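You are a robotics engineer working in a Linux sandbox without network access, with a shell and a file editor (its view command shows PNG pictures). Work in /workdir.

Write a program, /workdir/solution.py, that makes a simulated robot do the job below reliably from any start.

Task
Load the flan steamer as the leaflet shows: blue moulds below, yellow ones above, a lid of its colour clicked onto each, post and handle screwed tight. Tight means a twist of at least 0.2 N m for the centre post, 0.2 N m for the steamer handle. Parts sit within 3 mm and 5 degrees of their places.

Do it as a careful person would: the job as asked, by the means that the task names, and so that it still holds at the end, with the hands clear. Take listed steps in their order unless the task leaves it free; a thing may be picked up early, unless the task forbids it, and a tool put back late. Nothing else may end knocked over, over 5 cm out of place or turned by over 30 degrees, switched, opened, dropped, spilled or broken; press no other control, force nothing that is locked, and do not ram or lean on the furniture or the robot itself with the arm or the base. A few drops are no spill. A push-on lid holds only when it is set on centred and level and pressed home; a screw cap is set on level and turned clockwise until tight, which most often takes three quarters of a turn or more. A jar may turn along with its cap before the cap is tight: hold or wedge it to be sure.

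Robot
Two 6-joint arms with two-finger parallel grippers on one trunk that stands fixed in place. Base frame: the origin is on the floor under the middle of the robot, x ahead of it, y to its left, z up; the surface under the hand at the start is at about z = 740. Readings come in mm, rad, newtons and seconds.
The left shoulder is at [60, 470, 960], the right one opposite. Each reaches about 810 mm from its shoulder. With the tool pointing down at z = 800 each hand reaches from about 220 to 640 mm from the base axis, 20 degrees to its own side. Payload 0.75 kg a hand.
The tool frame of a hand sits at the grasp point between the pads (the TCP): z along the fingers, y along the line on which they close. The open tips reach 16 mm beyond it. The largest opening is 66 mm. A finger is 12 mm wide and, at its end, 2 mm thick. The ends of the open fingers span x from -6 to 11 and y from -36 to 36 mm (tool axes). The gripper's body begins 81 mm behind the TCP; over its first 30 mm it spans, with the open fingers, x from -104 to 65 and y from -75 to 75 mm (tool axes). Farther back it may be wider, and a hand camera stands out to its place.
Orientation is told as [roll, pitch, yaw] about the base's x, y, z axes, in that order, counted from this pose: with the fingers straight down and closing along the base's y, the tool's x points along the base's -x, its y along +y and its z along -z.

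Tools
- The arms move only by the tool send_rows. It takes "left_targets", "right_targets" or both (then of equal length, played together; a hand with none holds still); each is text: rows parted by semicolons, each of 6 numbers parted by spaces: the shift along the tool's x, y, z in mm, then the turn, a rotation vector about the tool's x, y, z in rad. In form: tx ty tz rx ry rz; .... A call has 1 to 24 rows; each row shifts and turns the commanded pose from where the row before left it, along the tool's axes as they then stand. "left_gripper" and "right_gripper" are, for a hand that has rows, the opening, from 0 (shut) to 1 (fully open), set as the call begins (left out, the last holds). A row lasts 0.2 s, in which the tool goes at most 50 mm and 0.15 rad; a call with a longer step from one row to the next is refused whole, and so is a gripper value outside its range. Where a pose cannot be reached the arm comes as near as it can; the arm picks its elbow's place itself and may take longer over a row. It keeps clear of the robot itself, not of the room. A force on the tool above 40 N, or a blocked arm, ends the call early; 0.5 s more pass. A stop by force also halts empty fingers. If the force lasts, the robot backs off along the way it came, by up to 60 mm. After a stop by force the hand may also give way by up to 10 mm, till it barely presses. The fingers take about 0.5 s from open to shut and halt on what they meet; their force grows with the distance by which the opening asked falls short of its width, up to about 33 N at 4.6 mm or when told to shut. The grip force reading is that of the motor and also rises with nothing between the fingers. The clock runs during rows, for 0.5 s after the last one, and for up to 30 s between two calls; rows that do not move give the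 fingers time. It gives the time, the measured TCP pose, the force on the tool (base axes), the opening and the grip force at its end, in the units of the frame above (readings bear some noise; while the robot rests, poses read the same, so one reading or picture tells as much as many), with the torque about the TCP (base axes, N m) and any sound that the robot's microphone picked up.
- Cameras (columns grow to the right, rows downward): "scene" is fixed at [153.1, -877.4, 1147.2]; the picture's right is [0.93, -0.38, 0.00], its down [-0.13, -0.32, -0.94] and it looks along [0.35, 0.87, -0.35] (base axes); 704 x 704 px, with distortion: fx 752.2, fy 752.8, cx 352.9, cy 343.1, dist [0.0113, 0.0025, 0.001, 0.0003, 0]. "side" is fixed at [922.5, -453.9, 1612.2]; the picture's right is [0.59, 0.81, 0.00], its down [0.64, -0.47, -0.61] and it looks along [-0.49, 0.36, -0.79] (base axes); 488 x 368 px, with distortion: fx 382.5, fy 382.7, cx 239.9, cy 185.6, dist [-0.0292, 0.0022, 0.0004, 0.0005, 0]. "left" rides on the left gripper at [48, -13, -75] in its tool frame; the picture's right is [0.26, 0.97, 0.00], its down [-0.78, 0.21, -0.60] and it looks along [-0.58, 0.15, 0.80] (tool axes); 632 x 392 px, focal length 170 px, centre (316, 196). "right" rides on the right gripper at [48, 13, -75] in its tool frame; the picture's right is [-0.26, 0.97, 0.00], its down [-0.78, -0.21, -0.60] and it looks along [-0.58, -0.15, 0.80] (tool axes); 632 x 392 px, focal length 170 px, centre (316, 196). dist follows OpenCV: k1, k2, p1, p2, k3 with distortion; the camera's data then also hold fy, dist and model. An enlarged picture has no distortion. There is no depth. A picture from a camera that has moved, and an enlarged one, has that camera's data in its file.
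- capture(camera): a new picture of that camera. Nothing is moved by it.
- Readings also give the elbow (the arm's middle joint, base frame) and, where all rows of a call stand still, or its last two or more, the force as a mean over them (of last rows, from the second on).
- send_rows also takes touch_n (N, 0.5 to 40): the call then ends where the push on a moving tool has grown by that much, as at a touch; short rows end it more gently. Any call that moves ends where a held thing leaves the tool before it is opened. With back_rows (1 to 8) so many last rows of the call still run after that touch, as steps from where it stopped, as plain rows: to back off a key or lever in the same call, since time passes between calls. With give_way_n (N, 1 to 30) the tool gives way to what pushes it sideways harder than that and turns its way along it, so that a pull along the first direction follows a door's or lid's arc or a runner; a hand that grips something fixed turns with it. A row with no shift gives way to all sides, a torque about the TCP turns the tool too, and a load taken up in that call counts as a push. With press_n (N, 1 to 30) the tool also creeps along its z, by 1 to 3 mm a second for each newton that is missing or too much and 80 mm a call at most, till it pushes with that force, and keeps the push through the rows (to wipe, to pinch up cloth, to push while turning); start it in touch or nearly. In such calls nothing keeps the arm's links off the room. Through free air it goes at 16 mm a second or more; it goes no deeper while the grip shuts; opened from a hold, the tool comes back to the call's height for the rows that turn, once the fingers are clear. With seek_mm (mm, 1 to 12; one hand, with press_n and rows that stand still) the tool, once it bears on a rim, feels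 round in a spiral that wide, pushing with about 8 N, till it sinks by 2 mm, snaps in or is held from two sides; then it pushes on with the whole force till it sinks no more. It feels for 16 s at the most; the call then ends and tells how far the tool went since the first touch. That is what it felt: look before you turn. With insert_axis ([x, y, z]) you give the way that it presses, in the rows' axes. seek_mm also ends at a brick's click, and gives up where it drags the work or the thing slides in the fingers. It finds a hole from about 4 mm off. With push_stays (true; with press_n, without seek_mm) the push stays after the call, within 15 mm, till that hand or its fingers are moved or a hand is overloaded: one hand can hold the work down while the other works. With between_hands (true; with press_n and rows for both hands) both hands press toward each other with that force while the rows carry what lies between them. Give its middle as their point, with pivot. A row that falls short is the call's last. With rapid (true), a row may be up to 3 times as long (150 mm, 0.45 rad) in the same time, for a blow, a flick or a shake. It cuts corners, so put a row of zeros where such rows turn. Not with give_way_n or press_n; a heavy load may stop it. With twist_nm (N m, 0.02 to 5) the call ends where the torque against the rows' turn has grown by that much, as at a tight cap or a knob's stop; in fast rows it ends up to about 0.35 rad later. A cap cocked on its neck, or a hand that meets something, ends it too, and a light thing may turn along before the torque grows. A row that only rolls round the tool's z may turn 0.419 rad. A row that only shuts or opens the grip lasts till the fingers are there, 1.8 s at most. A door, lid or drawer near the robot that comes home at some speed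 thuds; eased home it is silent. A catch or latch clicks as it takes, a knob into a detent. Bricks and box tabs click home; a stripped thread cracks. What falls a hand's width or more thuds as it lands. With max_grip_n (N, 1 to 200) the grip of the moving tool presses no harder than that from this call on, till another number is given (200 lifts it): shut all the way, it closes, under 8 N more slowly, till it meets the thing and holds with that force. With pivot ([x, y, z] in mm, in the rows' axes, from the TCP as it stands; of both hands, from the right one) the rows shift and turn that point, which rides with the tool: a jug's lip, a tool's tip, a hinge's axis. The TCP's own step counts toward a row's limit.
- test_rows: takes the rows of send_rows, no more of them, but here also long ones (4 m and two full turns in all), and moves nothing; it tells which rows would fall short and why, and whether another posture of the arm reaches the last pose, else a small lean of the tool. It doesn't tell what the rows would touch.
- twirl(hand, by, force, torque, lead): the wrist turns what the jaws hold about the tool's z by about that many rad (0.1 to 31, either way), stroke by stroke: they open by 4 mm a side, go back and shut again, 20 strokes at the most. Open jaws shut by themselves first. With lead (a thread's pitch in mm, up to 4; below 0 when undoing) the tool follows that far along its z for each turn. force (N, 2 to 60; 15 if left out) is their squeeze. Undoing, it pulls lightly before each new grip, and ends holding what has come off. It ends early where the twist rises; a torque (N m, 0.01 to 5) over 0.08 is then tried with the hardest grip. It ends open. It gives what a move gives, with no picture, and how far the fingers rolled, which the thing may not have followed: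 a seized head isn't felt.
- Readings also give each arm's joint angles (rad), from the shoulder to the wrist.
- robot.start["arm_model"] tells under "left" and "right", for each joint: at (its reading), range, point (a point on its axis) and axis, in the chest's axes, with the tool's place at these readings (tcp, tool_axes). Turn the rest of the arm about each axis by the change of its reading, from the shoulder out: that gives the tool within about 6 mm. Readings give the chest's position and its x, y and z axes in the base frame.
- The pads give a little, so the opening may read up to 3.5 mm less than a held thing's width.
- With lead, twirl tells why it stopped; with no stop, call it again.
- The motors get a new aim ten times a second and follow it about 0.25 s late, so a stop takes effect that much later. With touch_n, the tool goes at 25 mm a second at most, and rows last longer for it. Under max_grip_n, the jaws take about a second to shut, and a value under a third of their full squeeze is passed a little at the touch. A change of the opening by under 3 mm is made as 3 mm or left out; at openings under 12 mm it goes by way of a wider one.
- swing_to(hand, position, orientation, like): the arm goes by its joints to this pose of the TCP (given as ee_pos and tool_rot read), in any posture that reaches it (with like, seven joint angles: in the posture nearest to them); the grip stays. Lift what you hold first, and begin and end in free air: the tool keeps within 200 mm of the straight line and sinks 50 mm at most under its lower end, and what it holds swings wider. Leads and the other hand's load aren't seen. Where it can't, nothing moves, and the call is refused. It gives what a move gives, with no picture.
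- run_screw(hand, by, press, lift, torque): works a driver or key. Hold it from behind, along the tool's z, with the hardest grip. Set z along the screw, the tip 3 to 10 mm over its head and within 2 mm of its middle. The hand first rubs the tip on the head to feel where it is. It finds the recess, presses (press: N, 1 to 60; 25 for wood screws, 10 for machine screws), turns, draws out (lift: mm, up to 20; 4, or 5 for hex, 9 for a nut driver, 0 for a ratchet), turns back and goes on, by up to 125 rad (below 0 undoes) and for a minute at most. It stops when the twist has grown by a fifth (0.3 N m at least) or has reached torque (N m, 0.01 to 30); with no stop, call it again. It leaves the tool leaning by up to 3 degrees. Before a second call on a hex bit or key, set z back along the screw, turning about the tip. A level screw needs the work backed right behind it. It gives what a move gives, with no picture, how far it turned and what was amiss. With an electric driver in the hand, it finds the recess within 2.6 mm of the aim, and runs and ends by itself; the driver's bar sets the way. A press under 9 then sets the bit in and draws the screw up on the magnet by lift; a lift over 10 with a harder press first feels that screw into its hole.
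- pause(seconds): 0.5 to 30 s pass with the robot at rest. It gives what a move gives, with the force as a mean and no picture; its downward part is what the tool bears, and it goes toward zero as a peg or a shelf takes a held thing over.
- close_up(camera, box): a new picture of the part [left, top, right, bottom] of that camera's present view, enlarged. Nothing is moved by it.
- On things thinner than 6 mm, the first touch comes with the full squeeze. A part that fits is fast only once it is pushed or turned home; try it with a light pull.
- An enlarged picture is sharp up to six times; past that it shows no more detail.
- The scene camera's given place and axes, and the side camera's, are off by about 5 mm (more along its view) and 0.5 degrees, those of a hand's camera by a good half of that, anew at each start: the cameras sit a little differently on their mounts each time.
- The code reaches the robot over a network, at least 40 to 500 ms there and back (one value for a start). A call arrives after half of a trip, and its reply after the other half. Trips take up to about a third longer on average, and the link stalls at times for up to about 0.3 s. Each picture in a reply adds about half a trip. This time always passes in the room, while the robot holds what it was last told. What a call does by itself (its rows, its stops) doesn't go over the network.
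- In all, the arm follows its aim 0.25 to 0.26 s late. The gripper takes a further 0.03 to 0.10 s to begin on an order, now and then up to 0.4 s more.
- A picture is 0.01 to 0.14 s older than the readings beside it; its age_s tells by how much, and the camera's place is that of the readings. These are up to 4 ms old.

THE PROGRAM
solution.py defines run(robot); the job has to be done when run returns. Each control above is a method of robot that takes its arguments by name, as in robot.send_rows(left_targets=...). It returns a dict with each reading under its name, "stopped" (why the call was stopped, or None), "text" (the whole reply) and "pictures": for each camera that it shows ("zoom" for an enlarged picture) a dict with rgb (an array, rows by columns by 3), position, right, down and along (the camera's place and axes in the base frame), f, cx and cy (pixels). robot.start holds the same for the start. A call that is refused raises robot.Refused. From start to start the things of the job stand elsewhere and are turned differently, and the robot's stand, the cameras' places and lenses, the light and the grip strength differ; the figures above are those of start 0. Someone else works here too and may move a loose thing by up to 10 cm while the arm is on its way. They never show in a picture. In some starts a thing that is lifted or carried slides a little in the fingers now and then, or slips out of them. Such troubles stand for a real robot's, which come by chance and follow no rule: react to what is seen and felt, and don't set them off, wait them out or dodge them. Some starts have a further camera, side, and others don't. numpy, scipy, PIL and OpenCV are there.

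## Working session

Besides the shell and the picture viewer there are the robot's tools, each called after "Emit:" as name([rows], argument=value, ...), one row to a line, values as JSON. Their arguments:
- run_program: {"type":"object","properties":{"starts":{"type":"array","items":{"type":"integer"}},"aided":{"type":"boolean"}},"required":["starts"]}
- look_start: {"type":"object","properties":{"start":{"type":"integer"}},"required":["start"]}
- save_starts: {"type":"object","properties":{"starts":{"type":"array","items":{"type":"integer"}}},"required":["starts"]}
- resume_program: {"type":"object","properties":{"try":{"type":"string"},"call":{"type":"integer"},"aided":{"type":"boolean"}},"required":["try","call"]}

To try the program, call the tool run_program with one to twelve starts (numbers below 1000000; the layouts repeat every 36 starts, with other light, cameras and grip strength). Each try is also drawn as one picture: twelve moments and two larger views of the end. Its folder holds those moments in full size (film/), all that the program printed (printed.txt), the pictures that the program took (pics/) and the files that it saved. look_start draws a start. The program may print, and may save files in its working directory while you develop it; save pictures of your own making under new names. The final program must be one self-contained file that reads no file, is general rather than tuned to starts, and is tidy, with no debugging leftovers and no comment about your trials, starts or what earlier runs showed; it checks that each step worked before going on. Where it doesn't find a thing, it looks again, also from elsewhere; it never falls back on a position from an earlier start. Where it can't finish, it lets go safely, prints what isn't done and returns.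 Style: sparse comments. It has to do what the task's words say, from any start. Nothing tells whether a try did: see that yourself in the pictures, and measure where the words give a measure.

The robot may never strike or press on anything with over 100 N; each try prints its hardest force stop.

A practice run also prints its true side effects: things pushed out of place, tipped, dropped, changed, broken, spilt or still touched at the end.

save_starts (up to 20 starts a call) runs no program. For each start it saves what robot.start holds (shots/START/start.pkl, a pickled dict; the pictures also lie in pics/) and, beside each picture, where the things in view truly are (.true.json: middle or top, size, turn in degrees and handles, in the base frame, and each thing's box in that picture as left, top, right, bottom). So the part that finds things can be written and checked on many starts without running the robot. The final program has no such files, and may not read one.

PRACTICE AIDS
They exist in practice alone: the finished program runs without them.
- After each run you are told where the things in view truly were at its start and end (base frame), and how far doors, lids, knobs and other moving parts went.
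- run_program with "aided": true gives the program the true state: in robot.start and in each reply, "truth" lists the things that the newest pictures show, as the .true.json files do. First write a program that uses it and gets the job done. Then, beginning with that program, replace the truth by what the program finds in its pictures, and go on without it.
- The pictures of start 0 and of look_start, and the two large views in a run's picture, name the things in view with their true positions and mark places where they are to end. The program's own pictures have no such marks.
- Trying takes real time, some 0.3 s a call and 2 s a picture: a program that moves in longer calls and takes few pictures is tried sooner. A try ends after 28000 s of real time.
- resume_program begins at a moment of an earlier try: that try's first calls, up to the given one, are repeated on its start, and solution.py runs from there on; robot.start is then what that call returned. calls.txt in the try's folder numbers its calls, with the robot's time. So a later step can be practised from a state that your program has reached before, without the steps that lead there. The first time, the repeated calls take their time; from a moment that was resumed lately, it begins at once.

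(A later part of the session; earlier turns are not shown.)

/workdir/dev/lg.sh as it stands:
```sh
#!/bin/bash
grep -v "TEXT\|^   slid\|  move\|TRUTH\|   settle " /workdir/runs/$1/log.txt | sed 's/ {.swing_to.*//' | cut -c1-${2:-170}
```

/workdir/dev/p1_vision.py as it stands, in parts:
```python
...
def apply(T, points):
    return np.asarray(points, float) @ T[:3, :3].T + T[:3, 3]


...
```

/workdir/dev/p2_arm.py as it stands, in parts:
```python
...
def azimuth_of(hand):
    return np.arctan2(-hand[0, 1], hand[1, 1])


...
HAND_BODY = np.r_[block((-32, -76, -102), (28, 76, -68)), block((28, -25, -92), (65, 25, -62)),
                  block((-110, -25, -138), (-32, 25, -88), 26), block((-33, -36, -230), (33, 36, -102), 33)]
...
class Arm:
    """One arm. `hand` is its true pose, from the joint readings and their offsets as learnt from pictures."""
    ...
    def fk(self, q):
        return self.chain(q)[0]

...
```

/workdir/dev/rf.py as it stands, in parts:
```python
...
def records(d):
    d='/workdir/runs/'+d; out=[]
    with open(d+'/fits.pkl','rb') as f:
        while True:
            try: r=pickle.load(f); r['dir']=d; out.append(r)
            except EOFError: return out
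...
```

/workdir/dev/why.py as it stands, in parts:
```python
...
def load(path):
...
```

```bash
cd /workdir/dev; grep -h "robot's body" ../runs/*/log.txt | cut -c1-400 | sort | uniq -c | sort -rn | head -20; grep -c "robot's body" ../runs/*/log.txt | grep -v ":0"; echo; grep -h "fell short" ../runs/03[0-9]*/printed.txt ../runs/04*/printed.txt | sort | uniq -c
```

```text
      1   TEXT 869.9 ["left hand out of reach, approached as far as the arm can: row 2 (row 2: the arm would meet the robot's body; short by 12.0 mm and 0.0 rad)"] []
      1   TEXT 505.1 ["right hand out of reach, approached as far as the arm can: row 1 (row 1: the arm would meet the robot's body; short by 6.0 mm and 0.0 rad)"] []
      1   TEXT 496.0 ["right hand out of reach, approached as far as the arm can: row 1 (row 1: the arm would meet the robot's body; short by 6.0 mm and 0.017 rad)"] []
      1   TEXT 487.1 ["right hand out of reach, approached as far as the arm can: row 1 (row 1: the arm would meet the robot's body; short by 7.0 mm and 0.0 rad)"] []
      1   TEXT 477.8 ["right hand out of reach, approached as far as the arm can: row 1 (row 1: the arm would meet the robot's body; short by 11.0 mm and 0.017 rad)"] []
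../runs/042_start26/log.txt:1
../runs/042_start64/log.txt:4

      4 While setting a blue lid in its place: the right hand fell short.
      1 While setting a yellow mould in its place: the left hand fell short.
```

```bash
cd /workdir/dev; ./lg.sh 042_start26 200 | grep -n "TROUBLE\|FAKE\| pan \|MOUNT\|ALIGN\|left to\|TIGHTEN\|twists\|PAN CH" | sed -n 20,200p; grep -B12 -A8 "robot's body" ../runs/042_start26/log.txt | cut -c1-220
```

```text
116:ALIGN 4.99 0
121:   left to turn 1.16
123:   left to turn 0.46
126:ALIGN 0.53 1
128:MOUNT blue mould [ 302.9 -148.9  740.5] right tilt 15.0 [-26. -45.   3.] reserve 0
133:FAKE MOVE ('blue mould', 'rack') [-39.   46.4   0. ] []
136:TROUBLE the steamer is not where it was 
138:  v069 pan | [438.1  76.9 738.7] lean 0.4 yaw -0.0 sh 0.83 n 247
139:  v070 pan | [438.6  76.5 738.9] lean 0.3 yaw -0.0 sh 0.82 n 240
145:MOUNT blue mould [ 360.9 -102.1  740.8] right tilt 15.0 [-26. -45.   3.] reserve 0
146:  v072 pan | [437.4  77.2 739.5] lean 0.2 yaw -0.0 sh 0.78 n 282
147:  v073 pan | [437.5  77.2 739.6] lean 0.1 yaw 0.0 sh 0.79 n 278
166:MOUNT blue mould [338.  237.4 739.5] left tilt 15.0 [-26.  45.   3.] reserve 0
196:MOUNT blue mould [318.9 397.2 740.5] left tilt 10.0 [52.  0.  3.] reserve 0
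222:MOUNT blue lid [ 654.6 -251.4  739.6] right tilt 20.0 [ 0.   0.  40.3] reserve 0
227:FAKE MOVE ('blue lid', 'blue mould') [ 0.  59.1  0. ] []
228:TROUBLE the blue lid can't be set down with this grasp 
235:MOUNT blue lid [ 457.2 -358.7  740.8] right tilt 25.0 [ 0.   0.  40.3] reserve 0
242:TROUBLE the steamer is not where it was 
244:  v131 pan | [439.3  77.1 738.7] lean 0.2 yaw 0.0 sh 0.81 n 201
245:  v132 pan | [439.6  77.  738.8] lean 0.1 yaw -0.0 sh 0.83 n 194
251:MOUNT blue lid [ 421.4 -104.2  740.3] right tilt 15.0 [ 0.   0.  40.3] reserve 0
252:  v134 pan | [438.5  76.8 738.9] lean 0.1 yaw 0.0 sh 0.87 n 222
253:  v135 pan | [438.5  77.1 739.1] lean 0.1 yaw -0.0 sh 0.87 n 220
276:MOUNT blue lid [ 302.7 -114.2  740.8] left tilt 15.0 [ 0.   0.  40.3] reserve 0
307:MOUNT blue lid [488.6 543.6 740.3] left tilt 15.0 [ 0.   0.  40.3] reserve 0
335:ALIGN 1.58 0
337:MOUNT post [609.5  97.  752.1] left tilt 25.0 [ 0.  0. 24.] reserve 0
342:FAKE MOVE ('post', 'rack') [  0.  -71.3   0. ] []
345:TROUBLE the steamer is not where it was 
347:  v189 pan | [437.4  77.2 738.8] lean 0.3 yaw 0.0 sh 0.82 n 196
348:  v190 pan | [437.4  77.6 739. ] lean 0.3 yaw -0.0 sh 0.82 n 195
354:MOUNT post [ 382.  -105.9  738.8] left tilt 25.0 [ 0.  0. 24.] reserve 0
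355:  v192 pan | [439.   75.8 739.3] lean 0.3 yaw 0.0 sh 0.75 n 224
356:  v193 pan | [439.2  75.9 739.4] lean 0.2 yaw -0.0 sh 0.74 n 219
391:TIGHTEN left 0.0 2.75
411:   twists [0.21, 0.29, 0.33, 0.34, 0.4, 0.47]
424:MOUNT rack [528.3 328.7 742.1] left tilt 15.0 [ 0.  0. 68.] reserve 0
434:FAKE MOVE ('rack', 'post') [-40.7 -48.5   0. ] [1]
436:TROUBLE the steamer has been moved 
438:  v237 pan | [389.3 -20.2 740.8] lean 0.2 yaw -0.0 sh 0.75 n 191
439:  v238 pan | [389.3 -20.3 740.7] lean 0.2 yaw 0.0 sh 0.77 n 181
445:MOUNT rack [508.3 333.6 741.9] left tilt 15.0 [ 0.  0. 68.] reserve 0
446:  v240 pan | [390.5 -22.9 739.2] lean 0.1 yaw 0.0 sh 0.73 n 195
447:  v241 pan | [390.5 -22.9 739.4] lean 0.0 yaw 0.0 sh 0.74 n 197
457:   PAN CHANGE 0 1013
474:ALIGN 16.99 0
479:   left to turn 0.11
482:ALIGN -0.08 1
484:MOUNT yellow mould [338.6 316.  740.4] left tilt 10.0 [-26.  45.   3.] reserve 0
489:FAKE MOVE ('yellow mould', 'rack') [-38.9  46.4   0. ] []
492:TROUBLE the steamer is not where it was 
494:  v267 pan | [390.7 -20.8 747. ] lean 3.2 yaw -0.0 sh 0.69 n 98
495:  v268 pan | [390.  -21.  747.8] lean 3.7 yaw 0.0 sh 0.70 n 106
501:MOUNT yellow mould [300.7 144.2 739.5] left tilt 15.0 [-26.  45.   3.] reserve 0
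502:  v270 pan | [389.4 -22.1 738. ] lean 0.6 yaw -0.0 sh 0.85 n 104
503:  v271 pan | [389.4 -22.3 738.2] lean 0.7 yaw 0.0 sh 0.81 n 115
528:MOUNT yellow mould [300.6  -3.8 741. ] left tilt 30.0 [-26. -45.   3.] reserve 0
531:TROUBLE the left hand fell short 
533:MOUNT yellow mould [266.6 -11.2 739.3] left tilt 20.0 [-26. -45.   3.] reserve 0
555:MOUNT yellow mould [ 340.5 -233.5  740.2] right tilt 15.0 [52.  0.  3.] reserve 0
580:MOUNT yellow lid [678.6 511.6 741. ] left tilt 20.0 [ 0.   0.  40.3] reserve 0
585:FAKE MOVE ('yellow lid', 'yellow mould') [-45.9  54.7   0. ] []
588:TROUBLE the steamer is not where it was 
590:  v324 pan | [389.4 -21.3 748.1] lean 5.6 yaw -0.0 sh 0.75 n 96
591:  v325 pan | [388.  -20.3 746.6] lean 3.8 yaw 0.0 sh 0.77 n 103
597:MOUNT yellow lid [372.3 493.3 740. ] left tilt 10.0 [ 0.   0.  40.3] reserve 0
598:  v327 pan | [389.6 -22.4 738.4] lean 0.4 yaw 0.0 sh 0.79 n 104
599:  v328 pan | [389.6 -22.6 738.4] lean 0.3 yaw -0.0 sh 0.76 n 112
619:MOUNT yellow lid [301.9 154.9 740.4] left tilt 15.0 [ 0.   0.  40.3] reserve 0
644:MOUNT yellow lid [ 549.7 -332.5  737.8] right tilt 15.0 [ 0.   0.  40.3] reserve 0
666:ALIGN 3.39 0
672:   left to turn 3.4
674:   left to turn 3.05
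676:   left to turn 3.14
678:   left to turn 3.35
682:ALIGN 3.65 1
688:   left to turn 3.26
690:   left to turn 3.31
692:   left to turn 3.14
694:   left to turn 3.21
698:ALIGN 3.04 2
700:MOUNT handle [591.  195.  740.6] left tilt 15.0 [ 0.  0. 24.] reserve 0
705:FAKE MOVE ('handle', 'rack') [  0.  -63.5   0. ] []
706:TROUBLE the handle can't be set down with this grasp 
713:MOUNT handle [385.8 121.8 740.2] left tilt 25.0 [ 0.  0. 24.] reserve 0
720:TROUBLE the steamer is not where it was 
722:  v394 pan | [383.7 -17.9 739.8] lean 0.2 yaw 0.0 sh 0.84 n 126
723:  v395 pan | [383.9 -18.  740. ] lean 0.1 yaw 0.0 sh 0.83 n 130
729:MOUNT handle [302.9 141.8 740.9] left tilt 15.0 [ 0.  0. 24.] reserve 0
730:  v397 pan | [388.8 -22.4 737.2] lean 0.6 yaw 0.0 sh 0.79 n 102
731:  v398 pan | [388.9 -22.7 737.5] lean 0.6 yaw -0.0 sh 0.75 n 114
753:TIGHTEN right 15.0 1.4
777:   twists [0.16, 0.3, 0.27, 0.43]
   off [-0.7  0.7  0.1  1.4  0.6]
  move l 3 [ 1.4 -0.4  1.1] dq [ 0.  0. -3. -4. -1.  4.] by [  0. -44. -81.   0. 125.   0.] F [-1.2, 0.6, -3.4]
  v285 family rack | [389.6 -21.7 846.8] lean 2.4 yaw -0.8 sh 0.90 n 228
  v286 check yellow mould | [363.8  24.  847.1] lean 2.4 yaw -25.4 sh 0.94 n 237
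   placed [-0.4  0.3 -0.5  0.1 -0.  -0. ]
TRUTH
MARK setting a yellow mould in its place call 619 t 842.0 {'swing_to': (10, 37), 'send_rows': (356, 1368), 'capture': (53, 95), 'close_up': (200, 310)}
MOUNT yellow mould [300.6  -3.8 741. ] left tilt 30.0 [-26. -45.   3.] reserve 0
  move l 10 [-0.3 -0.1 -1.9] dq [ 2.  7. -5. -0.  5.  3.] by [ 290.  114.  233. -609. -249. 1452.] F [0.7, 0.8, 1.9]
  v287 sight yellow mould | [267.  -11.7 739.4] lean 0.3 yaw -0.4 sh 0.99 n 150
  move l 3 [-0.2 -1.6 -0. ] dq [-1.  3. -7.  8.  0. -8.] by [ 69.  44.  30. -39. -35. 120.] F [1.0, -0.6, 2.8]
  v288 sight yellow mould | [266.6 -11.3 739.2] lean 0.2 yaw -0.7 sh 0.99 n 333
  TEXT 869.9 ["left hand out of reach, approached as far as the arm can: row 2 (row 2: the arm would meet the robot's body; short by 12.0 mm and 0.0 rad)"] []
TROUBLE the left hand fell short 
  move l 3 [-0.  -3.   1.1] dq [ 0.  1. -6.  2. -6. -6.] by [  0. -86. -16.  55.  82. -82.] F [0.1, 0.9, -3.2]
TRUTH
MARK setting a yellow mould in its place call 628 t 873.4 {'swing_to': (11, 38), 'send_rows': (361, 1402), 'capture': (54, 97), 'close_up': (202, 314)}
MOUNT yellow mould [266.6 -11.2 739.3] left tilt 20.0 [-26. -45.   3.] reserve 0
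  move l 7 [-0.9 -0.7 -0.8] dq [ 4.  3. -1. -6. -0. 10.] by [ -98.  -49.   43.  327. -117. -709.] F [1.6, -0.9, 2.3]
  v289 sight yellow mould | [267.3 -11.3 739.9] lean 0.0 yaw -0.7 sh 0.91 n 194
  move l 2 [-0.7 -1.   1.8] dq [ 3. -3. -1. -5.  2.  5.] by [ -5.  54.  16. -16. -68.  19.] F [0.2, -1.5, 2.2]
```

View /workdir/runs/042_start26/film.png

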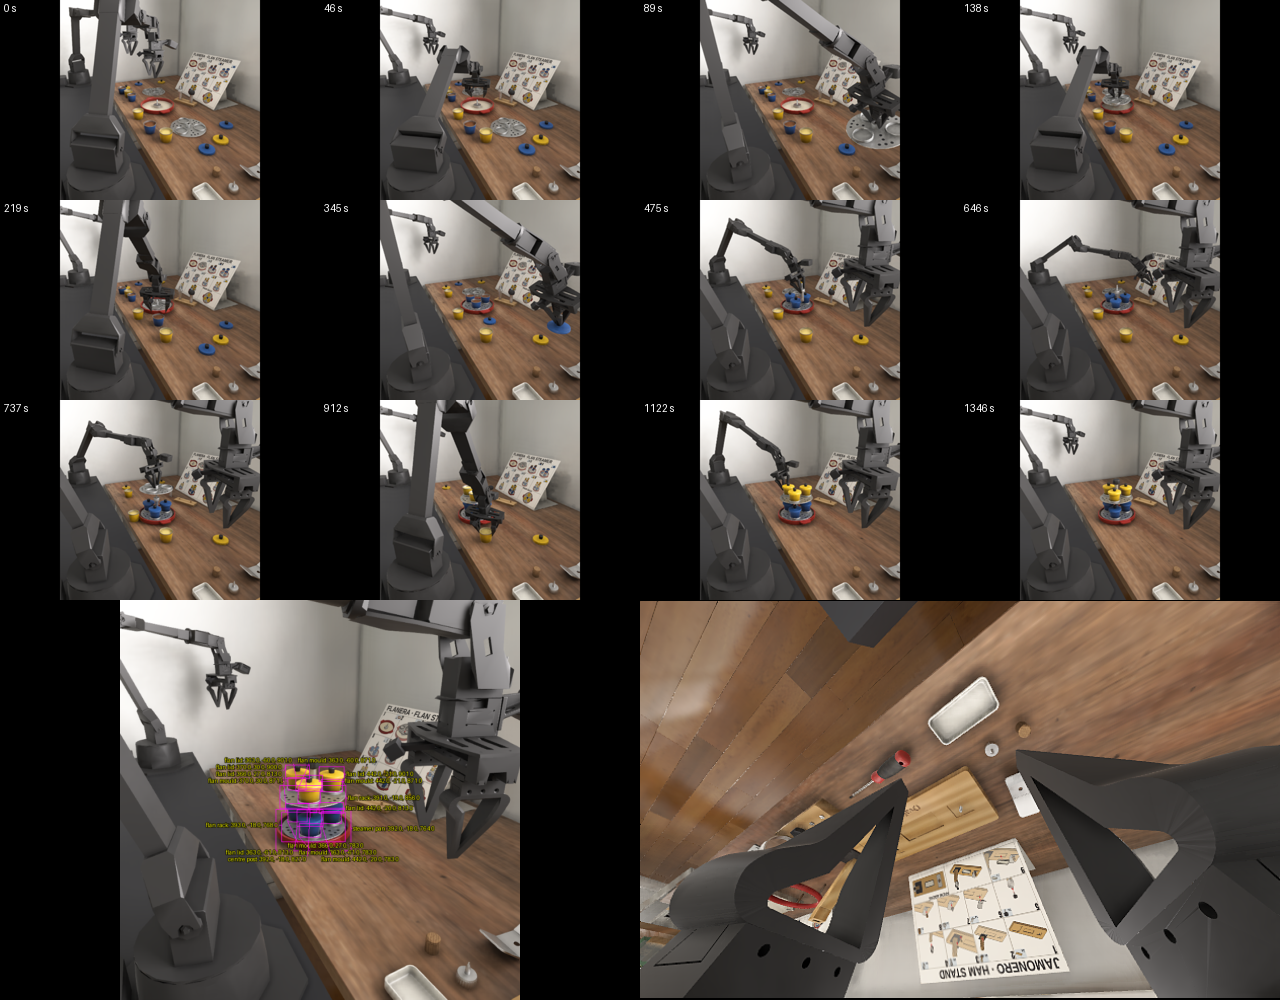

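```bash
cd /workdir/dev; n=$(grep -n "MOUNT rack \[528" ../runs/042_start26/log.txt | cut -d: -f1); sed -n "$((n-22)),$((n+48))p" ../runs/042_start26/log.txt | cut -c1-200; grep -n "" ../runs/042_start26/calls.txt | sed -n 484,505p | cut -c1-200; tail -30 ../runs/042_start26/printed.txt
```

```text
  move l 8 [-0.9  1.5 -2.1] dq [-0.  1. -0. -4. 10.  8.] by [-159.  286. -215.   51. -844. -810.] F [-10.5, 7.6, 0.7]
  v222 sight handle | [635.7  25.6 754.9] lean 0.4 yaw -2.5 sh 0.82 n 119
  v223 found blue lid 0.26 | [765.9 157.8 737.5] lean 1.0 yaw 0.4 sh 0.38 n 100
  move l 2 [-0.8 -0.8 -0.8] dq [ 3.  1.  1. -8. -1.  7.] by [  -6.   19.   57.   76.  -79. -115.] F [1.7, -1.5, 2.6]
  v224 sight handle | [636.   25.9 754.9] lean 0.4 yaw -2.7 sh 0.85 n 151
  move l 2 [-1.1 -1.2  0.5] dq [ 1.  0. -4.  3.  8. -7.] by [ -5.  36.  33.  39. -78. -40.] F [1.9, -1.4, 1.8]
gripped handle 34.6 31.3
  move l 2 [-0.6  2.  -2.8] dq [ 0. -3. 14. -9. -7.  3.] by [  0. -40.  -7. -14.  46.  16.] F [2.1, -1.7, -4.1]
  v225 held handle | [637.   27.5 777.9] lean 1.7 yaw -2.7 sh 0.85 n 130
   slid [-1.8  1.5  0.6 -0.6  0.9  0.7] w 34.6
  move l 8 [ 1.2  3.7 -1.5] dq [-6.  2.  1. -3. -0. -2.] by [ -255.  -461.   845.   917.  -184. -1105.] F [6.9, -3.9, -4.8]
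  v226 held handle | [588.6 196.3 794. ] lean 0.5 yaw -4.9 sh 0.84 n 134
   slid [ 0.2 -0.1 -0.9 -0.1 -0.6  0.2] w 34.6
  move l 4 [ 1.1  4.2 -0.5] dq [-6. -1.  3. -5. -3.  5.] by [   7.  104.   -8.  238.  -35. -246.] F [-3.3, 1.6, 3.0]
   touch 7 6.47 [-3.3, 1.6, 3.0]
  move l 1 [ 1.9  4.3 -0.3] dq [-6. -1.  2. -2. -5.  2.] by [  6.  15.  -4.  43.   0. -45.] F [-3.9, 1.4, 3.3]
   touch 1 0.68 [-3.9, 1.4, 3.3]
  move l 1 [3.  2.8 4.6] dq [-7. -8.  2.  5.  1. -1.] by [  7.  11.  -2.  34.   0. -36.] F [-5.3, 3.3, 6.7]
   touch -4 0.6 [-5.3, 3.3, 6.7]
  move l 4 [-1.3 -1.4 -2.2] dq [  4.   2.   5.  19.  -7. -19.] by [   0. -112.   -6. -328.   42.  346.] F [0.2, -0.2, -3.2]
TRUTH
MARK bringing the handle within reach call 483 t 663.6 {'swing_to': (8, 27), 'send_rows': (280, 1114), 'capture': (40, 68), 'close_up': (155, 245)}
MOUNT rack [528.3 328.7 742.1] left tilt 15.0 [ 0.  0. 68.] reserve 0
  move l 9 [-2.6 -0.4 -0.2] dq [ 1. -3.  5.  7.  2. -2.] by [  425.   -84.  -393. -1064.   801.  1304.] F [-5.9, 6.3, -2.5]
  v227 family rack | [438.2  75.9 757.9] lean 0.1 yaw -2.3 sh 0.92 n 614
   settle post [-0.4  0.1 -0. ] [-0.4  0.1  0. ] 0.85 103
   settle blue mould [-1.5 -0.7  0. ] [-0.  -0.2 -0. ] 1.0 122
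   settle blue mould [-1.5 -0.4  0. ] [-0.3  0.3  0. ] 0.88 112
   settle blue mould [-0.9  0.2  0. ] [0.1 0.2 0. ] 0.9 136
  v228 settled | [438.2  75.9 758.2] lean 0.1 yaw -2.3 sh 0.92 n 617
  move l 2 [ 0.6 -0.2  2.2] dq [ 3. -5.  1. -9. -3. 10.] by [  -3.   36.   78.    0. -117.    0.] F [1.1, -1.6, 2.3]
  v229 family rack | [438.4  76.  758.7] lean 0.1 yaw -2.3 sh 0.91 n 643
   settle post [-0.2  0.1 -0. ] [ 0.1 -0.   0. ] 0.9 122
   settle blue mould [-1.5 -0.7  0. ] [-0.   0.1 -0. ] 0.98 138
   settle blue mould [-1.7 -0.2  0. ] [-0.2  0.2 -0. ] 0.93 67
   settle blue mould [-0.9  0.3  0. ] [0.  0.1 0. ] 0.83 159
  v230 settled | [438.4  76.  758.8] lean 0.1 yaw -2.3 sh 0.89 n 639
  move l 11 [ 1.3 -1.9  0.9] dq [ 2. -0. -2.  2. -5. -1.] by [-512.  -21.  401.    0. -374.  -16.] F [0.4, -0.5, 2.4]
  v231 sight rack | [528.5 330.1 741.7] lean 0.2 yaw 22.3 sh 0.95 n 237
  move l 2 [-0.6 -3.2 -0.3] dq [ 6. -0.  3.  1. -8.  0.] by [ -8.  58.  15.  11. -67.   0.] F [0.0, -0.8, 1.3]
  v232 sight rack | [528.7 330.  741.8] lean 0.2 yaw 22.2 sh 0.92 n 274
  move l 1 [-1.3 -2.3  1.1] dq [ 3. -3. -1.  7.  7. -2.] by [-6. -1.  1.  0.  0.  0.] F [4.7, -2.1, -3.0]
  v233 sight rack | [528.2 329.8 741.3] lean 0.1 yaw 22.2 sh 0.92 n 272
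  move l 2 [-2.2  0.9 -0.4] dq [-0. -1.  2. -1.  7. -2.] by [ -2.  54.   0. -11. -52.   0.] F [-0.1, -0.3, 2.7]
gripped rack 20.8 31.0
  move l 2 [-0.4  0.6 -1.8] dq [ 0.  5. -4. -5.  6.  1.] by [  0. -56.  -2.   0.  58.   0.] F [2.1, -1.8, -4.9]
  v234 held rack | [527.2 331.4 763.4] lean 0.3 yaw 22.1 sh 0.93 n 231
   slid [ 1.1  0.6  0.9  0.1 -0.  -0.1] w 20.8
FAKE MOVE ('rack', 'post') [-40.7 -48.5   0. ] [1]
  move l 13 [24.6 26.  -8.7] dq [-55.   6.  16. -25.  -1.  -2.] by [ 634.   -1. -499.  -13.  495.   48.] F [-1.3, 14.1, -3.0]
  v235 held rack | [423.2  54.9 887.5] lean 2.9 yaw -6.9 sh 0.15 n 239
   slid [ 0.1  1.7 -0.5 -1.7  0.1 -1.9] w 21.1
TROUBLE the steamer has been moved 
  move l 3 [-0.7  0.7  0. ] dq [ 0. -4.  7.  2. -3.  4.] by [  0. -32. -98.   0. 130.   0.] F [0.5, -0.1, -6.3]
  v236 held rack | [421.7  55.9 933.4] lean 2.3 yaw -7.4 sh 0.12 n 238
   slid [ 0.4  1.5 -1.  -1.1 -0.2 -1.4] w 21.1
  move l 14 [ 1.7 -4.   2.4] dq [ 7. -4. -2.  8. -3. -0.] by [-895. -534.  893.   36. -382.  -47.] F [-2.6, -1.9, -0.6]
  move r 12 [-3.9  1.7  1.5] dq [ 7. -8.  9.  2. -6.  1.] by [ 1232.   830. -1019.     2.   -19.   -38.] F [-4.7, -7.4, -1.6]
  v237 pan | [389.3 -20.2 740.8] lean 0.2 yaw -0.0 sh 0.75 n 191
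  v238 pan | [389.3 -20.3 740.7] lean 0.2 yaw 0.0 sh 0.77 n 181
  move r 12 [-0.4  0.6  0.3] dq [-1. -2.  1.  3.  1. -1.] by [-1237.  -820.  1015.    -7.    19.    45.] F [-3.8, 2.8, -2.8]
  move l 5 [-1.9 -2.6  0.2] dq [ 8. -2.  2. -6.  3. 11.] by [ 324.  444. -215.  -36. -220.   88.] F [-5.5, 2.6, -0.2]
  v239 held rack | [501.4 333.8 794.8] lean 0.3 yaw 25.4 sh 0.11 n 234
   slid [ 1.1  1.9 -0.7 -0.2  0.2 -0.5] w 20.8
  move l 5 [1.3 0.1 1.8] dq [-1. -5.  4.  0. -8. -5.] by [  -8.  111.   11.    0. -125.    0.] F [1.2, -1.4, 2.4]
   touch 7 8.79 [1.2, -1.4, 2.4]
  move l 1 [ 1.3 -0.1  1.4] dq [-1.  0. -8.  2.  9.  0.] by [ 1. 21. -7.  0.  0.  0.] F [-5.9, 2.0, 5.0]
   touch 1 2.38 [-5.9, 2.0, 5.0]
  move l 1 [ 4.3 -0.7  6.7] dq [  0. -13.  -3.  -4.  -1.   2.] by [  0.  11.  11.   0. -27.   0.] F [-3.5, 1.0, 15.1]
   touch -4 2.72 [-3.5, 1.0, 15.1]
  move l 4 [ 3.1 -1.5  1.6] dq [ -1.   3. -11.   9.   3.  -9.] by [   1. -106.  -10.    0.  116.    0.] F [-0.6, 1.2, -3.2]
484:484 666.4 s send_rows
485:485 666.6 s close_up
486:486 668.5 s send_rows
487:487 668.7 s close_up
488:488 669.3 s capture
489:489 672.5 s send_rows
490:490 672.6 s close_up
491:491 673.1 s capture
492:492 674.6 s send_rows
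493:493 674.7 s close_up
494:494 676.0 s send_rows
495:495 676.2 s close_up
496:496 677.6 s send_rows
497:497 678.9 s send_rows
498:498 680.4 s send_rows
499:499 680.6 s close_up
500:500 684.2 s send_rows
501:501 684.4 s close_up
502:502 686.5 s swing_to
503:503 688.0 s send_rows
504:504 688.1 s close_up
505:505 693.1 s send_rows
fake ('rack', 'pan') [  0. -61.   0.] []
While setting a rack in its place: the rack doesn't go into its place.
fake ('blue mould', 'rack') [-39.  46.   0.] []
While setting a blue mould in its place: the steamer is not where it was.
fake ('blue lid', 'blue mould') [ 0. 59.  0.] []
While setting a blue lid in its place: the blue lid can't be set down with this grasp.
While setting a blue lid in its place: the steamer is not where it was.
fake ('post', 'rack') [  0. -71.   0.] []
While setting a post in its place: the steamer is not where it was.
fake ('rack', 'post') [-41. -48.   0.] [1]
While setting a rack in its place: the steamer has been moved.
fake ('yellow mould', 'rack') [-39.  46.   0.] []
While setting a yellow mould in its place: the steamer is not where it was.
While setting a yellow mould in its place: the left hand fell short.
fake ('yellow lid', 'yellow mould') [-46.  55.   0.] []
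While setting a yellow lid in its place: the steamer is not where it was.
fake ('handle', 'rack') [  0. -63.   0.] []
While setting a handle in its place: the handle can't be set down with this grasp.
While setting a handle in its place: the steamer is not where it was.
The steamer is loaded. t 1199.1 calls 924
```

```bash
cd /workdir/dev; n=$(grep -n "^ALIGN 3.39" ../runs/042_start26/log.txt | cut -d: -f1); sed -n "$((n-3)),$((n+70))p" ../runs/042_start26/log.txt | cut -c1-200
```

```text
   settle yellow mould [ 0.2  1.8 -0. ] [ 0.6  0.7 -0. ] 0.93 140
   settle yellow mould [-1.7  0.2  0. ] [ 0.1  0.3 -0. ] 0.98 48
  v364 settled | [384.5 -19.3 847.2] lean 0.7 yaw -2.9 sh 0.93 n 514
ALIGN 3.39 0
  move r 2 [ 1.9 -1.9  2.6] dq [-4. -4. -3. -2.  6. -3.] by [  30.   51.   72.    0. -173.   71.] F [1.0, 0.9, 2.4]
  v365 family rack | [386.4 -19.9 847.1] lean 0.5 yaw -3.0 sh 0.93 n 505
   settle yellow mould [-0.5  0.7  0. ] [0.1 0.7 0. ] 0.69 49
   settle yellow mould [ 0.5  2.  -0. ] [ 0.2 -0.  -0. ] 0.98 152
   settle yellow mould [-0.8  1.  -0. ] [ 1.   0.8 -0. ] 0.95 56
  v366 settled | [386.4 -19.9 847. ] lean 0.4 yaw -3.1 sh 0.91 n 503
  move r 2 [0.8 0.2 0.4] dq [-2.  1. -3.  4.  0.  6.] by [  6.  29.  68. -12. -98.   0.] F [1.3, 0.6, 2.1]
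  v367 family rack | [386.3 -20.3 846. ] lean 0.4 yaw -3.3 sh 0.87 n 519
   settle yellow mould [0.4 1.8 0. ] [-0.  0.  0.] 0.95 191
  move r 2 [ 0.3 -0.4  0.7] dq [-1. -2.  2.  0. -1.  0.] by [  1.  19.  40.   0. -58.   0.] F [0.4, 0.6, 2.8]
gripped yellow lid 14.9 30.9
  move r 1 [-2.5  2.   0.4] dq [ 8.  2. -4. -5.  5.  5.] by [-13.   0.  -1.  22.   0. -83.] F [-4.0, -4.6, -0.5]
  v368 family rack | [386.5 -20.8 845.6] lean 0.6 yaw -3.3 sh 0.81 n 404
   settle yellow mould [0.3 1.8 0. ] [-0.1  0.   0. ] 0.95 133
   left to turn 3.4
  move r 1 [-2.1  1.9  0.2] dq [ 6.  0.  0. -1. -2. -2.] by [-13.   0.   0.  22.   0. -82.] F [-4.1, -6.5, -0.6]
  v369 family rack | [386.3 -20.3 845.9] lean 0.9 yaw -3.0 sh 0.81 n 425
   settle yellow mould [ 0.6  1.7 -0. ] [ 0.3 -0.1 -0. ] 0.99 137
   left to turn 3.05
  move r 1 [-1.9  1.9  0.3] dq [ 7.  1. -2. -4.  0.  4.] by [-12.   0.   0.  20.   0. -74.] F [-5.2, -5.7, -0.3]
  v370 family rack | [386.6 -19.9 846.1] lean 0.8 yaw -3.1 sh 0.81 n 423
   settle yellow mould [ 0.9  1.6 -0. ] [ 0.3 -0.2 -0. ] 0.99 143
   left to turn 3.14
  move r 1 [-2.5  1.8  0.1] dq [ 7.  0.  0. -2.  0.  3.] by [-12.   0.   0.  20.   0. -76.] F [-3.9, -5.6, -0.9]
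  v371 family rack | [386.4 -19.8 846. ] lean 0.8 yaw -3.3 sh 0.82 n 428
   settle yellow mould [ 1.2  1.5 -0. ] [ 0.2 -0.2 -0. ] 0.97 142
   left to turn 3.35
  move r 3 [ 0.6  2.1 -0. ] dq [ 1.  6. -9.  0.  2. -2.] by [ -1. -40. -87.   0. 127.   0.] F [-0.4, -0.7, -3.6]
TRUTH
MARK turning the rack call 789 t 1082.7 {'swing_to': (12, 45), 'send_rows': (459, 1757), 'capture': (63, 108), 'close_up': (255, 380)}
  move r 3 [-1.9  2.1  0.7] dq [ 6. -0. -2. -0. -0.  3.] by [ -6. -65. -62. -53. 180. 226.] F [0.2, -1.3, -2.8]
  v372 family rack | [385.  -20.2 846.2] lean 0.8 yaw -3.2 sh 0.92 n 523
   settle yellow mould [-0.3  0.1  0. ] [ 0.2 -0.5 -0. ] 0.86 71
   settle yellow mould [ 1.5  1.8 -0. ] [ 0. -0. -0.] 0.95 138
   settle yellow mould [-1.5  0.5  0. ] [-0.7 -0.5  0. ] 0.92 51
  v373 settled | [384.9 -20.2 846.4] lean 0.7 yaw -3.2 sh 0.92 n 523
ALIGN 3.65 1
  move r 2 [ 0.9 -1.4 -1.5] dq [-3.  5. -4.  0.  8. -7.] by [  17.   54.   63.    0. -158.   75.] F [1.5, 1.5, 2.4]
  v374 family rack | [386.1 -20.1 846.3] lean 0.6 yaw -3.2 sh 0.88 n 510
   settle yellow mould [-0.6 -0.4 -0. ] [-0.3 -0.5  0. ] 0.72 40
   settle yellow mould [ 1.5  1.7 -0. ] [ 0. -0. -0.] 0.97 154
   settle yellow mould [-1.   0.8  0. ] [ 0.5  0.3 -0. ] 0.95 55
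  v375 settled | [386.1 -20.1 846.1] lean 0.6 yaw -3.3 sh 0.89 n 505
  move r 2 [-0.4  0.8 -1.7] dq [ 1.  4. -1.  1. -2. 10.] by [  6.  21.  68. -11. -99.   0.] F [0.9, 0.4, 2.9]
  v376 family rack | [385.3 -19.9 844.9] lean 0.7 yaw -3.3 sh 0.84 n 512
   settle yellow mould [ 1.3  1.5 -0. ] [-0.  0.  0.] 0.96 186
  move r 1 [-0.5 -0.4 -0.5] dq [ 0. -2.  6.  0. -5.  0.] by [  0.  16.  39.   0. -57.   0.] F [2.0, 1.1, 2.8]
gripped yellow lid 15.2 31.4
  move r 1 [-1.8  1.7  0.7] dq [ 5.  0. -1. -0.  0.  2.] by [-14.   0.  -1.  23.   0. -89.] F [-5.1, -6.4, 0.6]
  v377 family rack | [386.7 -19.5 846.3] lean 0.3 yaw -2.9 sh 0.78 n 389
   settle yellow mould [1.4 1.4 0. ] [ 0.1 -0.1 -0. ] 0.95 131
   left to turn 3.26
  move r 1 [-2.1  1.8  0.2] dq [ 6.  0.  0.  0. -2. -1.] by [-13.   0.   0.  21.   0. -79.] F [-3.3, -3.5, 0.9]
  v378 family rack | [386.7 -19.7 846.2] lean 0.5 yaw -2.9 sh 0.82 n 416
   settle yellow mould [1.3 1.1 0. ] [-0.  -0.1  0. ] 1.0 135
   left to turn 3.31
  move r 1 [-2.6  1.7 -0.1] dq [ 8.  2. -3. -4.  4.  3.] by [-13.   0.   0.  21.   0. -80.] F [-5.6, -7.3, -0.3]
  v379 family rack | [386.4 -19.4 846.1] lean 0.5 yaw -2.8 sh 0.80 n 416
   settle yellow mould [ 1.4  0.9 -0. ] [ 0.1 -0.2  0. ] 0.97 138
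   left to turn 3.14
  move r 1 [-2.6  1.8  0.2] dq [ 7.  0.  0. -2.  0.  4.] by [-12.   0.   0.  20.   0. -76.] F [-4.6, -5.1, -0.6]
  v380 family rack | [386.1 -19.1 846.2] lean 0.6 yaw -2.8 sh 0.78 n 405
   settle yellow mould [ 1.5  0.7 -0. ] [ 0.1 -0.2  0. ] 0.97 137
   left to turn 3.21
  move r 3 [ 0.3  1.4 -0.3] dq [ 1.  3. -4. -2. -1.  0.] by [ -1. -41. -85.   0. 126.   0.] F [0.1, -1.1, -3.1]
TRUTH
MARK turning the rack call 807 t 1100.5 {'swing_to': (12, 45), 'send_rows': (470, 1794), 'capture': (63, 108), 'close_up': (262, 390)}
  move r 3 [-0.9  3.2  0.8] dq [  5.   8. -16.   2.   9.  -1.] by [  0. -63. -75. -65. 183. 238.] F [0.2, -0.7, -3.2]
  v381 family rack | [384.3 -19.2 845.5] lean 0.6 yaw -2.7 sh 0.93 n 525
   settle yellow mould [-0.3  0.   0. ] [ 0.3  0.4 -0. ] 0.85 73
```

```bash
cd /workdir/runs; for d in 02[5-9]_* 03* 04*; do [ -f $d/log.txt ] && awk -v d=$d '/^ALIGN/{if(s!="")print d, s; s=""; a=$2" t"$3} /^gripped .* lid/{if(a!="")s="lid "$2" "a" ->"} /^gripped rack/{s=""} /left to turn/{if(s!="")s=s" "$4} /^MARK/{if(s!="")print d,s; s="";a=""}' $d/log.txt; done
```

```text
026_start42 lid yellow -5.65 t0 -> -3.97 -2.3 -0.89
026_start46 lid yellow 36.3 t0 -> 4.85 3.18 1.81 1.07
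026_start46 lid yellow -20.91 t1 -> -2.95 -0.62
026_start46 lid yellow 33.12 t2 -> 8.52 4.58 4.1 3.8
026_start46 lid yellow -18.79 t3 -> -4.33 0.13
026_start46 lid yellow 37.77 t4 -> 8.15 5.1 4.02 3.37
026_start48 lid blue -4.13 t0 -> -3.59 -3.37 -3.32 -2.15
026_start48 lid yellow -8.37 t0 -> -4.42 -2.48 -1.79 -1.51
026_start51 lid blue -6.05 t0 -> -5.13 -3.66 -3.35 -3.06
026_start51 lid yellow -3.84 t0 -> -2.35 -1.48 -1.5 -1.36
026_start52 lid yellow -3.86 t0 -> -3.47 -3.2 -2.42 -1.92
026_start54 lid blue -3.37 t0 -> -3.21 -3.16 -2.1 -1.45
026_start54 lid yellow 2.56 t0 -> 2.88 1.37 1.44 1.02
026_start55 lid yellow -2.07 t0 -> -1.18 -0.79
027_start73 lid blue -4.25 t0 -> -2.31 -1.95 -1.45 -0.85
027_start74 lid blue -6.12 t0 -> -4.59 -3.3 -2.55 -2.24
027_start74 lid yellow -9.16 t0 -> -1.91 -0.79
027_start85 lid blue -7.3 t0 -> -3.64 -3.08 -1.09 -0.69
027_start85 lid yellow -4.53 t0 -> -1.21 -0.39
027_start87 lid blue -3.96 t0 -> -2.93 -2.65 -1.26 -1.12
027_start87 lid yellow -2.06 t0 -> -1.38 -0.08
027_start88 lid blue -3.39 t0 -> -4.62 -3.86 -3.24 -2.5
027_start88 lid blue -2.84 t1 -> -2.71 -1.83 -1.96 -2.0
029_start121 lid blue -6.7 t0 -> -3.93 -3.32 -1.91 -0.54
029_start121 lid yellow -10.42 t0 -> -5.36 -3.38 -1.73 -1.67
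029_start20 lid yellow -6.3 t0 -> -4.8 -1.44 -0.34
029_start22 lid blue -2.79 t0 -> -2.56 -1.28 -1.08 -0.78
029_start22 lid yellow -11.43 t0 -> -3.06 0.8
029_start23 lid blue -5.09 t0 -> -1.65 -2.73 -1.39 -0.83
029_start24 lid blue -2.5 t0 -> -2.13 -1.62 -1.12 0.04
029_start24 lid yellow -2.96 t0 -> -1.57 -0.31
029_start46 lid blue -3.67 t0 -> -1.87 -0.53
029_start46 lid yellow -5.08 t0 -> -4.42 -2.94 -2.0 -0.49
029_start49 lid blue -3.5 t0 -> -3.17 -2.75 -2.7 -2.02
029_start49 lid blue -3.03 t1 -> -2.42 -1.6 -1.3 -1.34
029_start49 lid yellow -6.45 t0 -> -5.55 -0.81
029_start54 lid blue -5.39 t0 -> -3.78 -2.77 -1.92 -1.14
029_start54 lid yellow -2.47 t0 -> -1.41 -0.88
029_start78 lid blue -2.67 t0 -> -2.32 -1.95 -1.75 -1.5
029_start78 lid yellow -7.3 t0 -> -3.21 -1.68 -1.01 -0.49
031_start25 lid blue -7.97 t0 -> -3.31 -2.41 -0.46
031_start45 lid yellow -2.21 t0 -> -0.46
031_start49 lid yellow -4.16 t0 -> -2.82 -2.32 -2.1 -2.0
031_start61 lid blue -2.05 t0 -> -2.01 -1.94 -1.58 -1.03
031_start61 lid yellow -7.07 t0 -> -5.5 -2.83 -2.81 -2.11
031_start76 lid blue -6.68 t0 -> -4.4 -1.66 -0.94 -0.3
031_start76 lid yellow -6.17 t0 -> -2.89 -1.22 -1.27 0.28
031_start81 lid blue -6.8 t0 -> -5.45 -3.48 -1.87 -1.51
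031_start81 lid yellow -8.8 t0 -> -5.46 -1.76 1.34 1.86
031_start97 lid blue -5.48 t0 -> -4.64 -4.04 -3.2 -3.2
031_start97 lid yellow -5.49 t0 -> -2.44 -1.07 -0.81
040_start25 lid blue -2.05 t0 -> -1.35 -1.37 -1.33 -1.16
042_start26 lid yellow 3.39 t0 -> 3.4 3.05 3.14 3.35
042_start26 lid yellow 3.65 t1 -> 3.26 3.31 3.14 3.21
042_start70 lid yellow -3.4 t0 -> 0.99 1.27 0.98 0.97
```

```bash
cd /workdir/runs; grep -h "^ALIGN" 03*/log.txt 04*/log.txt | wc -l; for d in 03* 04*; do [ -f $d/log.txt ] && echo $d $(grep "^ALIGN\|^TIGHTEN" $d/log.txt | awk '{printf "%s ", ($1=="ALIGN"? $2 : "|"$2$3"|")}'); done; sed -n 1,80p /workdir/dev/hooks.py
```

```text
86
031_start25 38.98 0.44 -7.97 -0.01 |left25.0| 31.2 0.56 -0.99 |left20.0|
031_start45 -24.67 -0.56 -1.81 |left25.0| -57.42 0.06 -2.21 0.09 |left35.0|
031_start49 -33.69 -0.34 0.1 |left0.0| 1.47 -4.16 -1.8 |left0.0|
031_start59 11.69 -0.06 -0.25 |left0.0| 5.27 -0.26 0.52 |left0.0|
031_start61 39.27 -0.53 -2.05 -1.49 |left30.0| 29.7 -0.05 -7.07 -1.85 |left20.0|
031_start76 -58.9 -0.64 -6.68 0.04 |left0.0| 31.0 0.77 -6.17 0.89 |left0.0|
031_start81 -29.75 -0.14 -6.8 -0.98 |left25.0| -59.96 -0.08 -8.8 2.06 |left35.0|
031_start97 38.05 0.33 -5.48 -2.43 |left30.0| 28.19 0.23 -5.49 -0.72 |left20.0|
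032_start81 |left25.0|
033_start76 |left0.0|
034_start81 |left25.0|
035_start81 |left35.0| |left30.0| |left30.0| |left35.0|
036_start81 |left25.0|
039_start25
039_start27
039_start28
039_start29
039_start30
039_start33
039_start34
040_start25 53.71 0.34 -2.05 -0.19 |left35.0| 30.11 0.29
040_start26
040_start31 -11.05 0.04 -1.16 |left0.0| 10.58 -0.24
042_start26 4.99 0.53 1.58 |left0.0| 16.99 -0.08 3.39 3.65 3.04 |right15.0|
042_start64 13.16 0.53
042_start70 -35.3 -0.96 -0.2 |left0.0| -4.83 -0.78 -3.4 0.18 |left0.0|


import pickle, time
from PIL import Image
np.set_printoptions(linewidth=220, suppress=True, precision=1)
LOG = open("log.txt", "w")
COUNT = [0]


def log(*a, level=1):
    print(*[round(float(v), 2) if isinstance(v, (float, np.floating)) else v for v in a], file=LOG, flush=True)


def show(name, *fits):
    COUNT[0] += 1
    im = None
    for f in fits:
        im = overlay(f, None, im)
    cv2.putText(im, "%d %s " % (COUNT[0], name) + " ".join("%.2f/%d" % (f.share, f.count) for f in fits), (4, im.shape[0] - 6), 0, 0.5, (255, 255, 0))
    Image.fromarray(im).save("v%03d.jpg" % COUNT[0], quality=88)
    log("  v%03d" % COUNT[0], name, *["| %s lean %.1f yaw %.1f sh %.2f n %d" % (f.pose[:3, 3], lean_of(f.pose) / DEG, yaw_of(f.pose) / DEG, f.share, f.count) for f in fits])


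FITS = []
_view_init, _fit_init, _show = View.__init__, Fit.__init__, show
def _vi(self, picture, pose, hidden=()):
    _view_init(self, picture, pose, hidden); self.src = (list(picture["position"]), picture["f"], picture["cx"], picture["cy"]); self.hidden = hidden
def _fi(self, view, pose, parts, others=(), *a, **k):
    self.args = (pose, a, k, view.pose); _fit_init(self, view, pose, parts, others, *a, **k)
View.__init__, Fit.__init__ = _vi, _fi
def show(name, f):
    _show(name, f)
    nm = lambda L: [([k.name for k in ALL_KINDS() if k.shape is s][0], p) for s, p in L]
    with open("fits.pkl", "ab") as o:
        pickle.dump(dict(n=COUNT[0], name=name, src=f.view.src, hidden=f.view.hidden, args=f.args, parts=nm(f.parts), others=nm(f.others), pose=f.pose, share=f.share), o)


def snap(robot, name, centre, size=160, camera="scene"):
    p = robot.start["pictures"][camera]
    d = np.array(centre) - p["position"]
    z = d @ p["along"]
    u, v, h = p["cx"] + p["f"] * (d @ p["right"]) / z, p["cy"] + p["f"] * (d @ p["down"]) / z, p["f"] * size / z / 2
    r = robot.close_up(camera=camera, box=[int(u - h), int(v - h), int(u - h) + int(2 * h), int(v - h) + int(2 * h)])
    COUNT[0] += 1
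    im = r["pictures"]["zoom"]["rgb"].copy()
    cv2.putText(im, "%d %s" % (COUNT[0], name), (4, 16), 0, 0.6, (255, 255, 0))
    Image.fromarray(im).save("s%03d.jpg" % COUNT[0], quality=88)
    return r


RECORDS = []


def record(arm, r):
    extra = [l for l in r["text"].split("\n") if not l.startswith(("left_", "right_", "time", "chest", "left joints", "right joints", "truth"))]
    if extra and hasattr(arm, "aim"):
        log("  TEXT", r["time"], extra, [k for k in r if not k.startswith(("left", "right", "time", "chest")) and k not in ("text", "stopped", "pictures", "truth")])
    if hasattr(arm, "aim"):
        RECORDS.append((arm.name, r["time"], arm.q, arm.aim.copy(), arm.jacobian(arm.q, arm.fk(arm.q)[:3, 3]), r[arm.name + "_wrist_force"], r[arm.name + "_ft_torque"]))
        pickle.dump(RECORDS, open("records.pkl", "wb"))


class Counted:
    def __init__(self, robot, calls=0):
        self.inner, self.start, self.Refused, self.calls, self.spent = robot, robot.start, robot.Refused, calls, {}
        self.seen = []

    def __getattr__(self, name):
        def call(**kw):
            t = time.time()
            r = getattr(self.inner, name)(**kw)
            self.calls += 1
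            if r.get("truth") and r.get("pictures"): self.seen = r["truth"]
            s = self.spent.setdefault(name, [0, 0]); s[0] += 1; s[1] += round(time.time() - t, 2)
            return r
        return call


def plain(x, seen):
    """Object graph -> picklable data that names its classes."""
```

```bash
cd /workdir/dev; cat dry3.py | head -40; cat > body1.py <<'E'
import pickle,glob,sys,numpy as np
src=''.join(open(f).read() for f in ('p1_vision.py','p2_arm.py','p3_task.py','p4_job.py'))
exec(''.join(l for l in src.splitlines(True) if not l.rstrip().endswith('#D')))
np.set_printoptions(linewidth=200,suppress=True,precision=0)
class R: pass
r=R(); r.start=pickle.load(open('../shots/0/start.pkl','rb'))
arms={n:Arm(r,n) for n in('left','right')}
rows=[]
for f in sorted(glob.glob('../runs/0[2-4]*/records.pkl')):
    try: recs=pickle.load(open(f,'rb'))
    except Exception: continue
    for name,t,q,aim,J,F,T in recs:
        H=arms[name].fk(aim)
        if H[0,3]>420 or H[2,3]>900: continue
        b=apply(H,HAND_BODY); k=b[:,0].argmin(); w=H[:3,3]-200*H[:3,2]
        rows.append((b[k,0],f.split('/')[2],name,t,H[:3,3],b[k],w,np.degrees(np.arccos(-H[2,2])),np.degrees(azimuth_of(H))))
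rows.sort(key=lambda r:r[0])
seen={}
for r in rows:
    k=(r[1],r[2],int(r[3]//40))
    if k in seen: continue
    seen[k]=1
    print(r[1],r[2],round(r[3]),'tcp',r[4],'minx',r[5],'wrist',r[6],'tilt %.0f az %.0f'%r[7:])
    if len(seen)>32: break
E
python body1.py
```

```text
import sys
src=open('dry.py').read().split("if __name__")[0]
src=src.replace("""    def insert(arm,seat):
        t=arm.load;""","""    def insert(arm,seat):
        t=arm.load; t.pose=raised(seat.pose(),30)
        ok=lambda s: job.posture(arm,t,s.pose(),inv(t.held))[1] is not None
        a=next((s for s in job.spare_seats(t,False) if ok(s)),None); b=a or next((s for s in job.spare_seats(t,False,False) if ok(s)),None)
        w=ok(Seat(t.kind,None,(440,480*arm.side,TABLE+110)))
        if not a or not w: REP.append('%s/%s:%s%s'%(t.kind.name,arm.name,'' if a else 'any%s'%b.at[:2].astype(int) if b else 'NONE','' if w else ' NOWAIT'))
        t=arm.load;""").replace("*out,flush=True)","*REP,*[o for o in out if 'FAIL' in o],flush=True); REP.clear()")
REP=[]; exec(src)
for n in sys.argv[1:]: dry(int(n))
042_start64 right 492 tcp [ 298. -170.  833.] minx [  97. -189.  953.] wrist [ 145. -158.  961.] tilt 50 az -6
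042_start64 right 478 tcp [ 298. -169.  773.] minx [  97. -186.  894.] wrist [ 145. -155.  901.] tilt 50 az -6
040_start31 right 285 tcp [293. -85. 832.] minx [ 115. -100.  985.] wrist [ 168. -122.  984.] tilt 40 az 17
042_start26 left 870 tcp [269. -14. 791.] minx [117. -19. 971.] wrist [167.   8. 962.] tilt 31 az -11
023_start9 left 674 tcp [ 290. -168.  870.] minx [118. -38. 963.] wrist [173. -46. 976.] tilt 58 az -48
023_start9 left 683 tcp [ 298. -167.  887.] minx [121. -38. 973.] wrist [177. -44. 988.] tilt 60 az -47
031_start81 left 680 tcp [ 292. -168.  870.] minx [138. -21. 970.] wrist [192. -34. 981.] tilt 56 az -54
025_start10 right 284 tcp [350.  62. 852.] minx [157.  18. 979.] wrist [211.  -0. 982.] tilt 50 az 21
031_start76 left 590 tcp [290. 107. 787.] minx [159. 151. 978.] wrist [215. 157. 966.] tilt 27 az -33
042_start26 left 882 tcp [274. -11. 790.] minx [160.  25. 993.] wrist [215.  30. 977.] tilt 21 az -36
042_start70 left 1044 tcp [308. 167. 826.] minx [ 164.  193. 1009.] wrist [ 219.  208. 1000.] tilt 30 az -24
025_start19 right 138 tcp [258. 136. 882.] minx [165. 106. 968.] wrist [ 232.   64. 1067.] tilt 22 az 67
029_start76 left 659 tcp [295. 107. 812.] minx [ 172.  120. 1012.] wrist [225. 137. 997.] tilt 22 az -23
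022_start4 left 632 tcp [295. 106. 822.] minx [ 173.  143. 1020.] wrist [ 228.  150. 1005.] tilt 24 az -32
042_start26 left 1166 tcp [298. 144. 810.] minx [ 174.  196. 1003.] wrist [230. 196. 991.] tilt 25 az -41
027_start74 right 956 tcp [286. 216. 864.] minx [175.  50. 988.] wrist [225.  76. 994.] tilt 50 az 67
025_start15 right 334 tcp [ 319. -208.  787.] minx [ 175. -195.  973.] wrist [ 222. -226.  961.] tilt 29 az 6
023_start17 left 429 tcp [308. 196. 871.] minx [ 177.  233. 1062.] wrist [ 232.  243. 1050.] tilt 26 az -30
022_start14 left 892 tcp [375. 244. 873.] minx [178. 194. 992.] wrist [233. 177. 997.] tilt 52 az 23
021_start1 left 677 tcp [297. 305. 771.] minx [184. 323. 976.] wrist [232. 296. 960.] tilt 19 az 12
025_start18 right 236 tcp [271. 111. 887.] minx [184.  91. 981.] wrist [ 259.   79. 1084.] tilt 10 az 72
031_start59 left 727 tcp [279.  69. 846.] minx [186.  82. 936.] wrist [ 253.  113. 1040.] tilt 15 az -63
021_start1 left 680 tcp [305. 297. 820.] minx [ 186.  321. 1021.] wrist [ 234.  293. 1007.] tilt 21 az 12
029_start23 left 502 tcp [279.  72. 844.] minx [187.  88. 934.] wrist [ 255.  116. 1037.] tilt 14 az -66
026_start46 left 345 tcp [ 284. -117.  850.] minx [187. -96. 935.] wrist [ 251.  -69. 1042.] tilt 17 az -68
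029_start54 left 458 tcp [336. 222. 808.] minx [188. 236. 990.] wrist [242. 254. 981.] tilt 30 az -21
026_start54 left 335 tcp [281.   2. 805.] minx [189.  12. 897.] wrist [257.  49. 998.] tilt 15 az -61
027_start88 right 413 tcp [ 290. -149.  779.] minx [ 192. -159.  864.] wrist [ 252. -191.  971.] tilt 16 az 62
023_start0 right 289 tcp [ 309. -358.  820.] minx [ 192. -348. 1024.] wrist [ 246. -338. 1009.] tilt 19 az -32
022_start17 left 271 tcp [ 287. -173.  808.] minx [ 193. -130.  888.] wrist [260. -81. 984.] tilt 28 az -69
031_start45 left 294 tcp [ 305. -173.  826.] minx [193. -56. 997.] wrist [246. -78. 992.] tilt 34 az -62
023_start9 left 375 tcp [ 306. -173.  824.] minx [193. -58. 995.] wrist [246. -79. 990.] tilt 34 az -62
027_start74 left 1135 tcp [304. 487. 791.] minx [193. 529. 995.] wrist [248. 531. 978.] tilt 21 az -38
```

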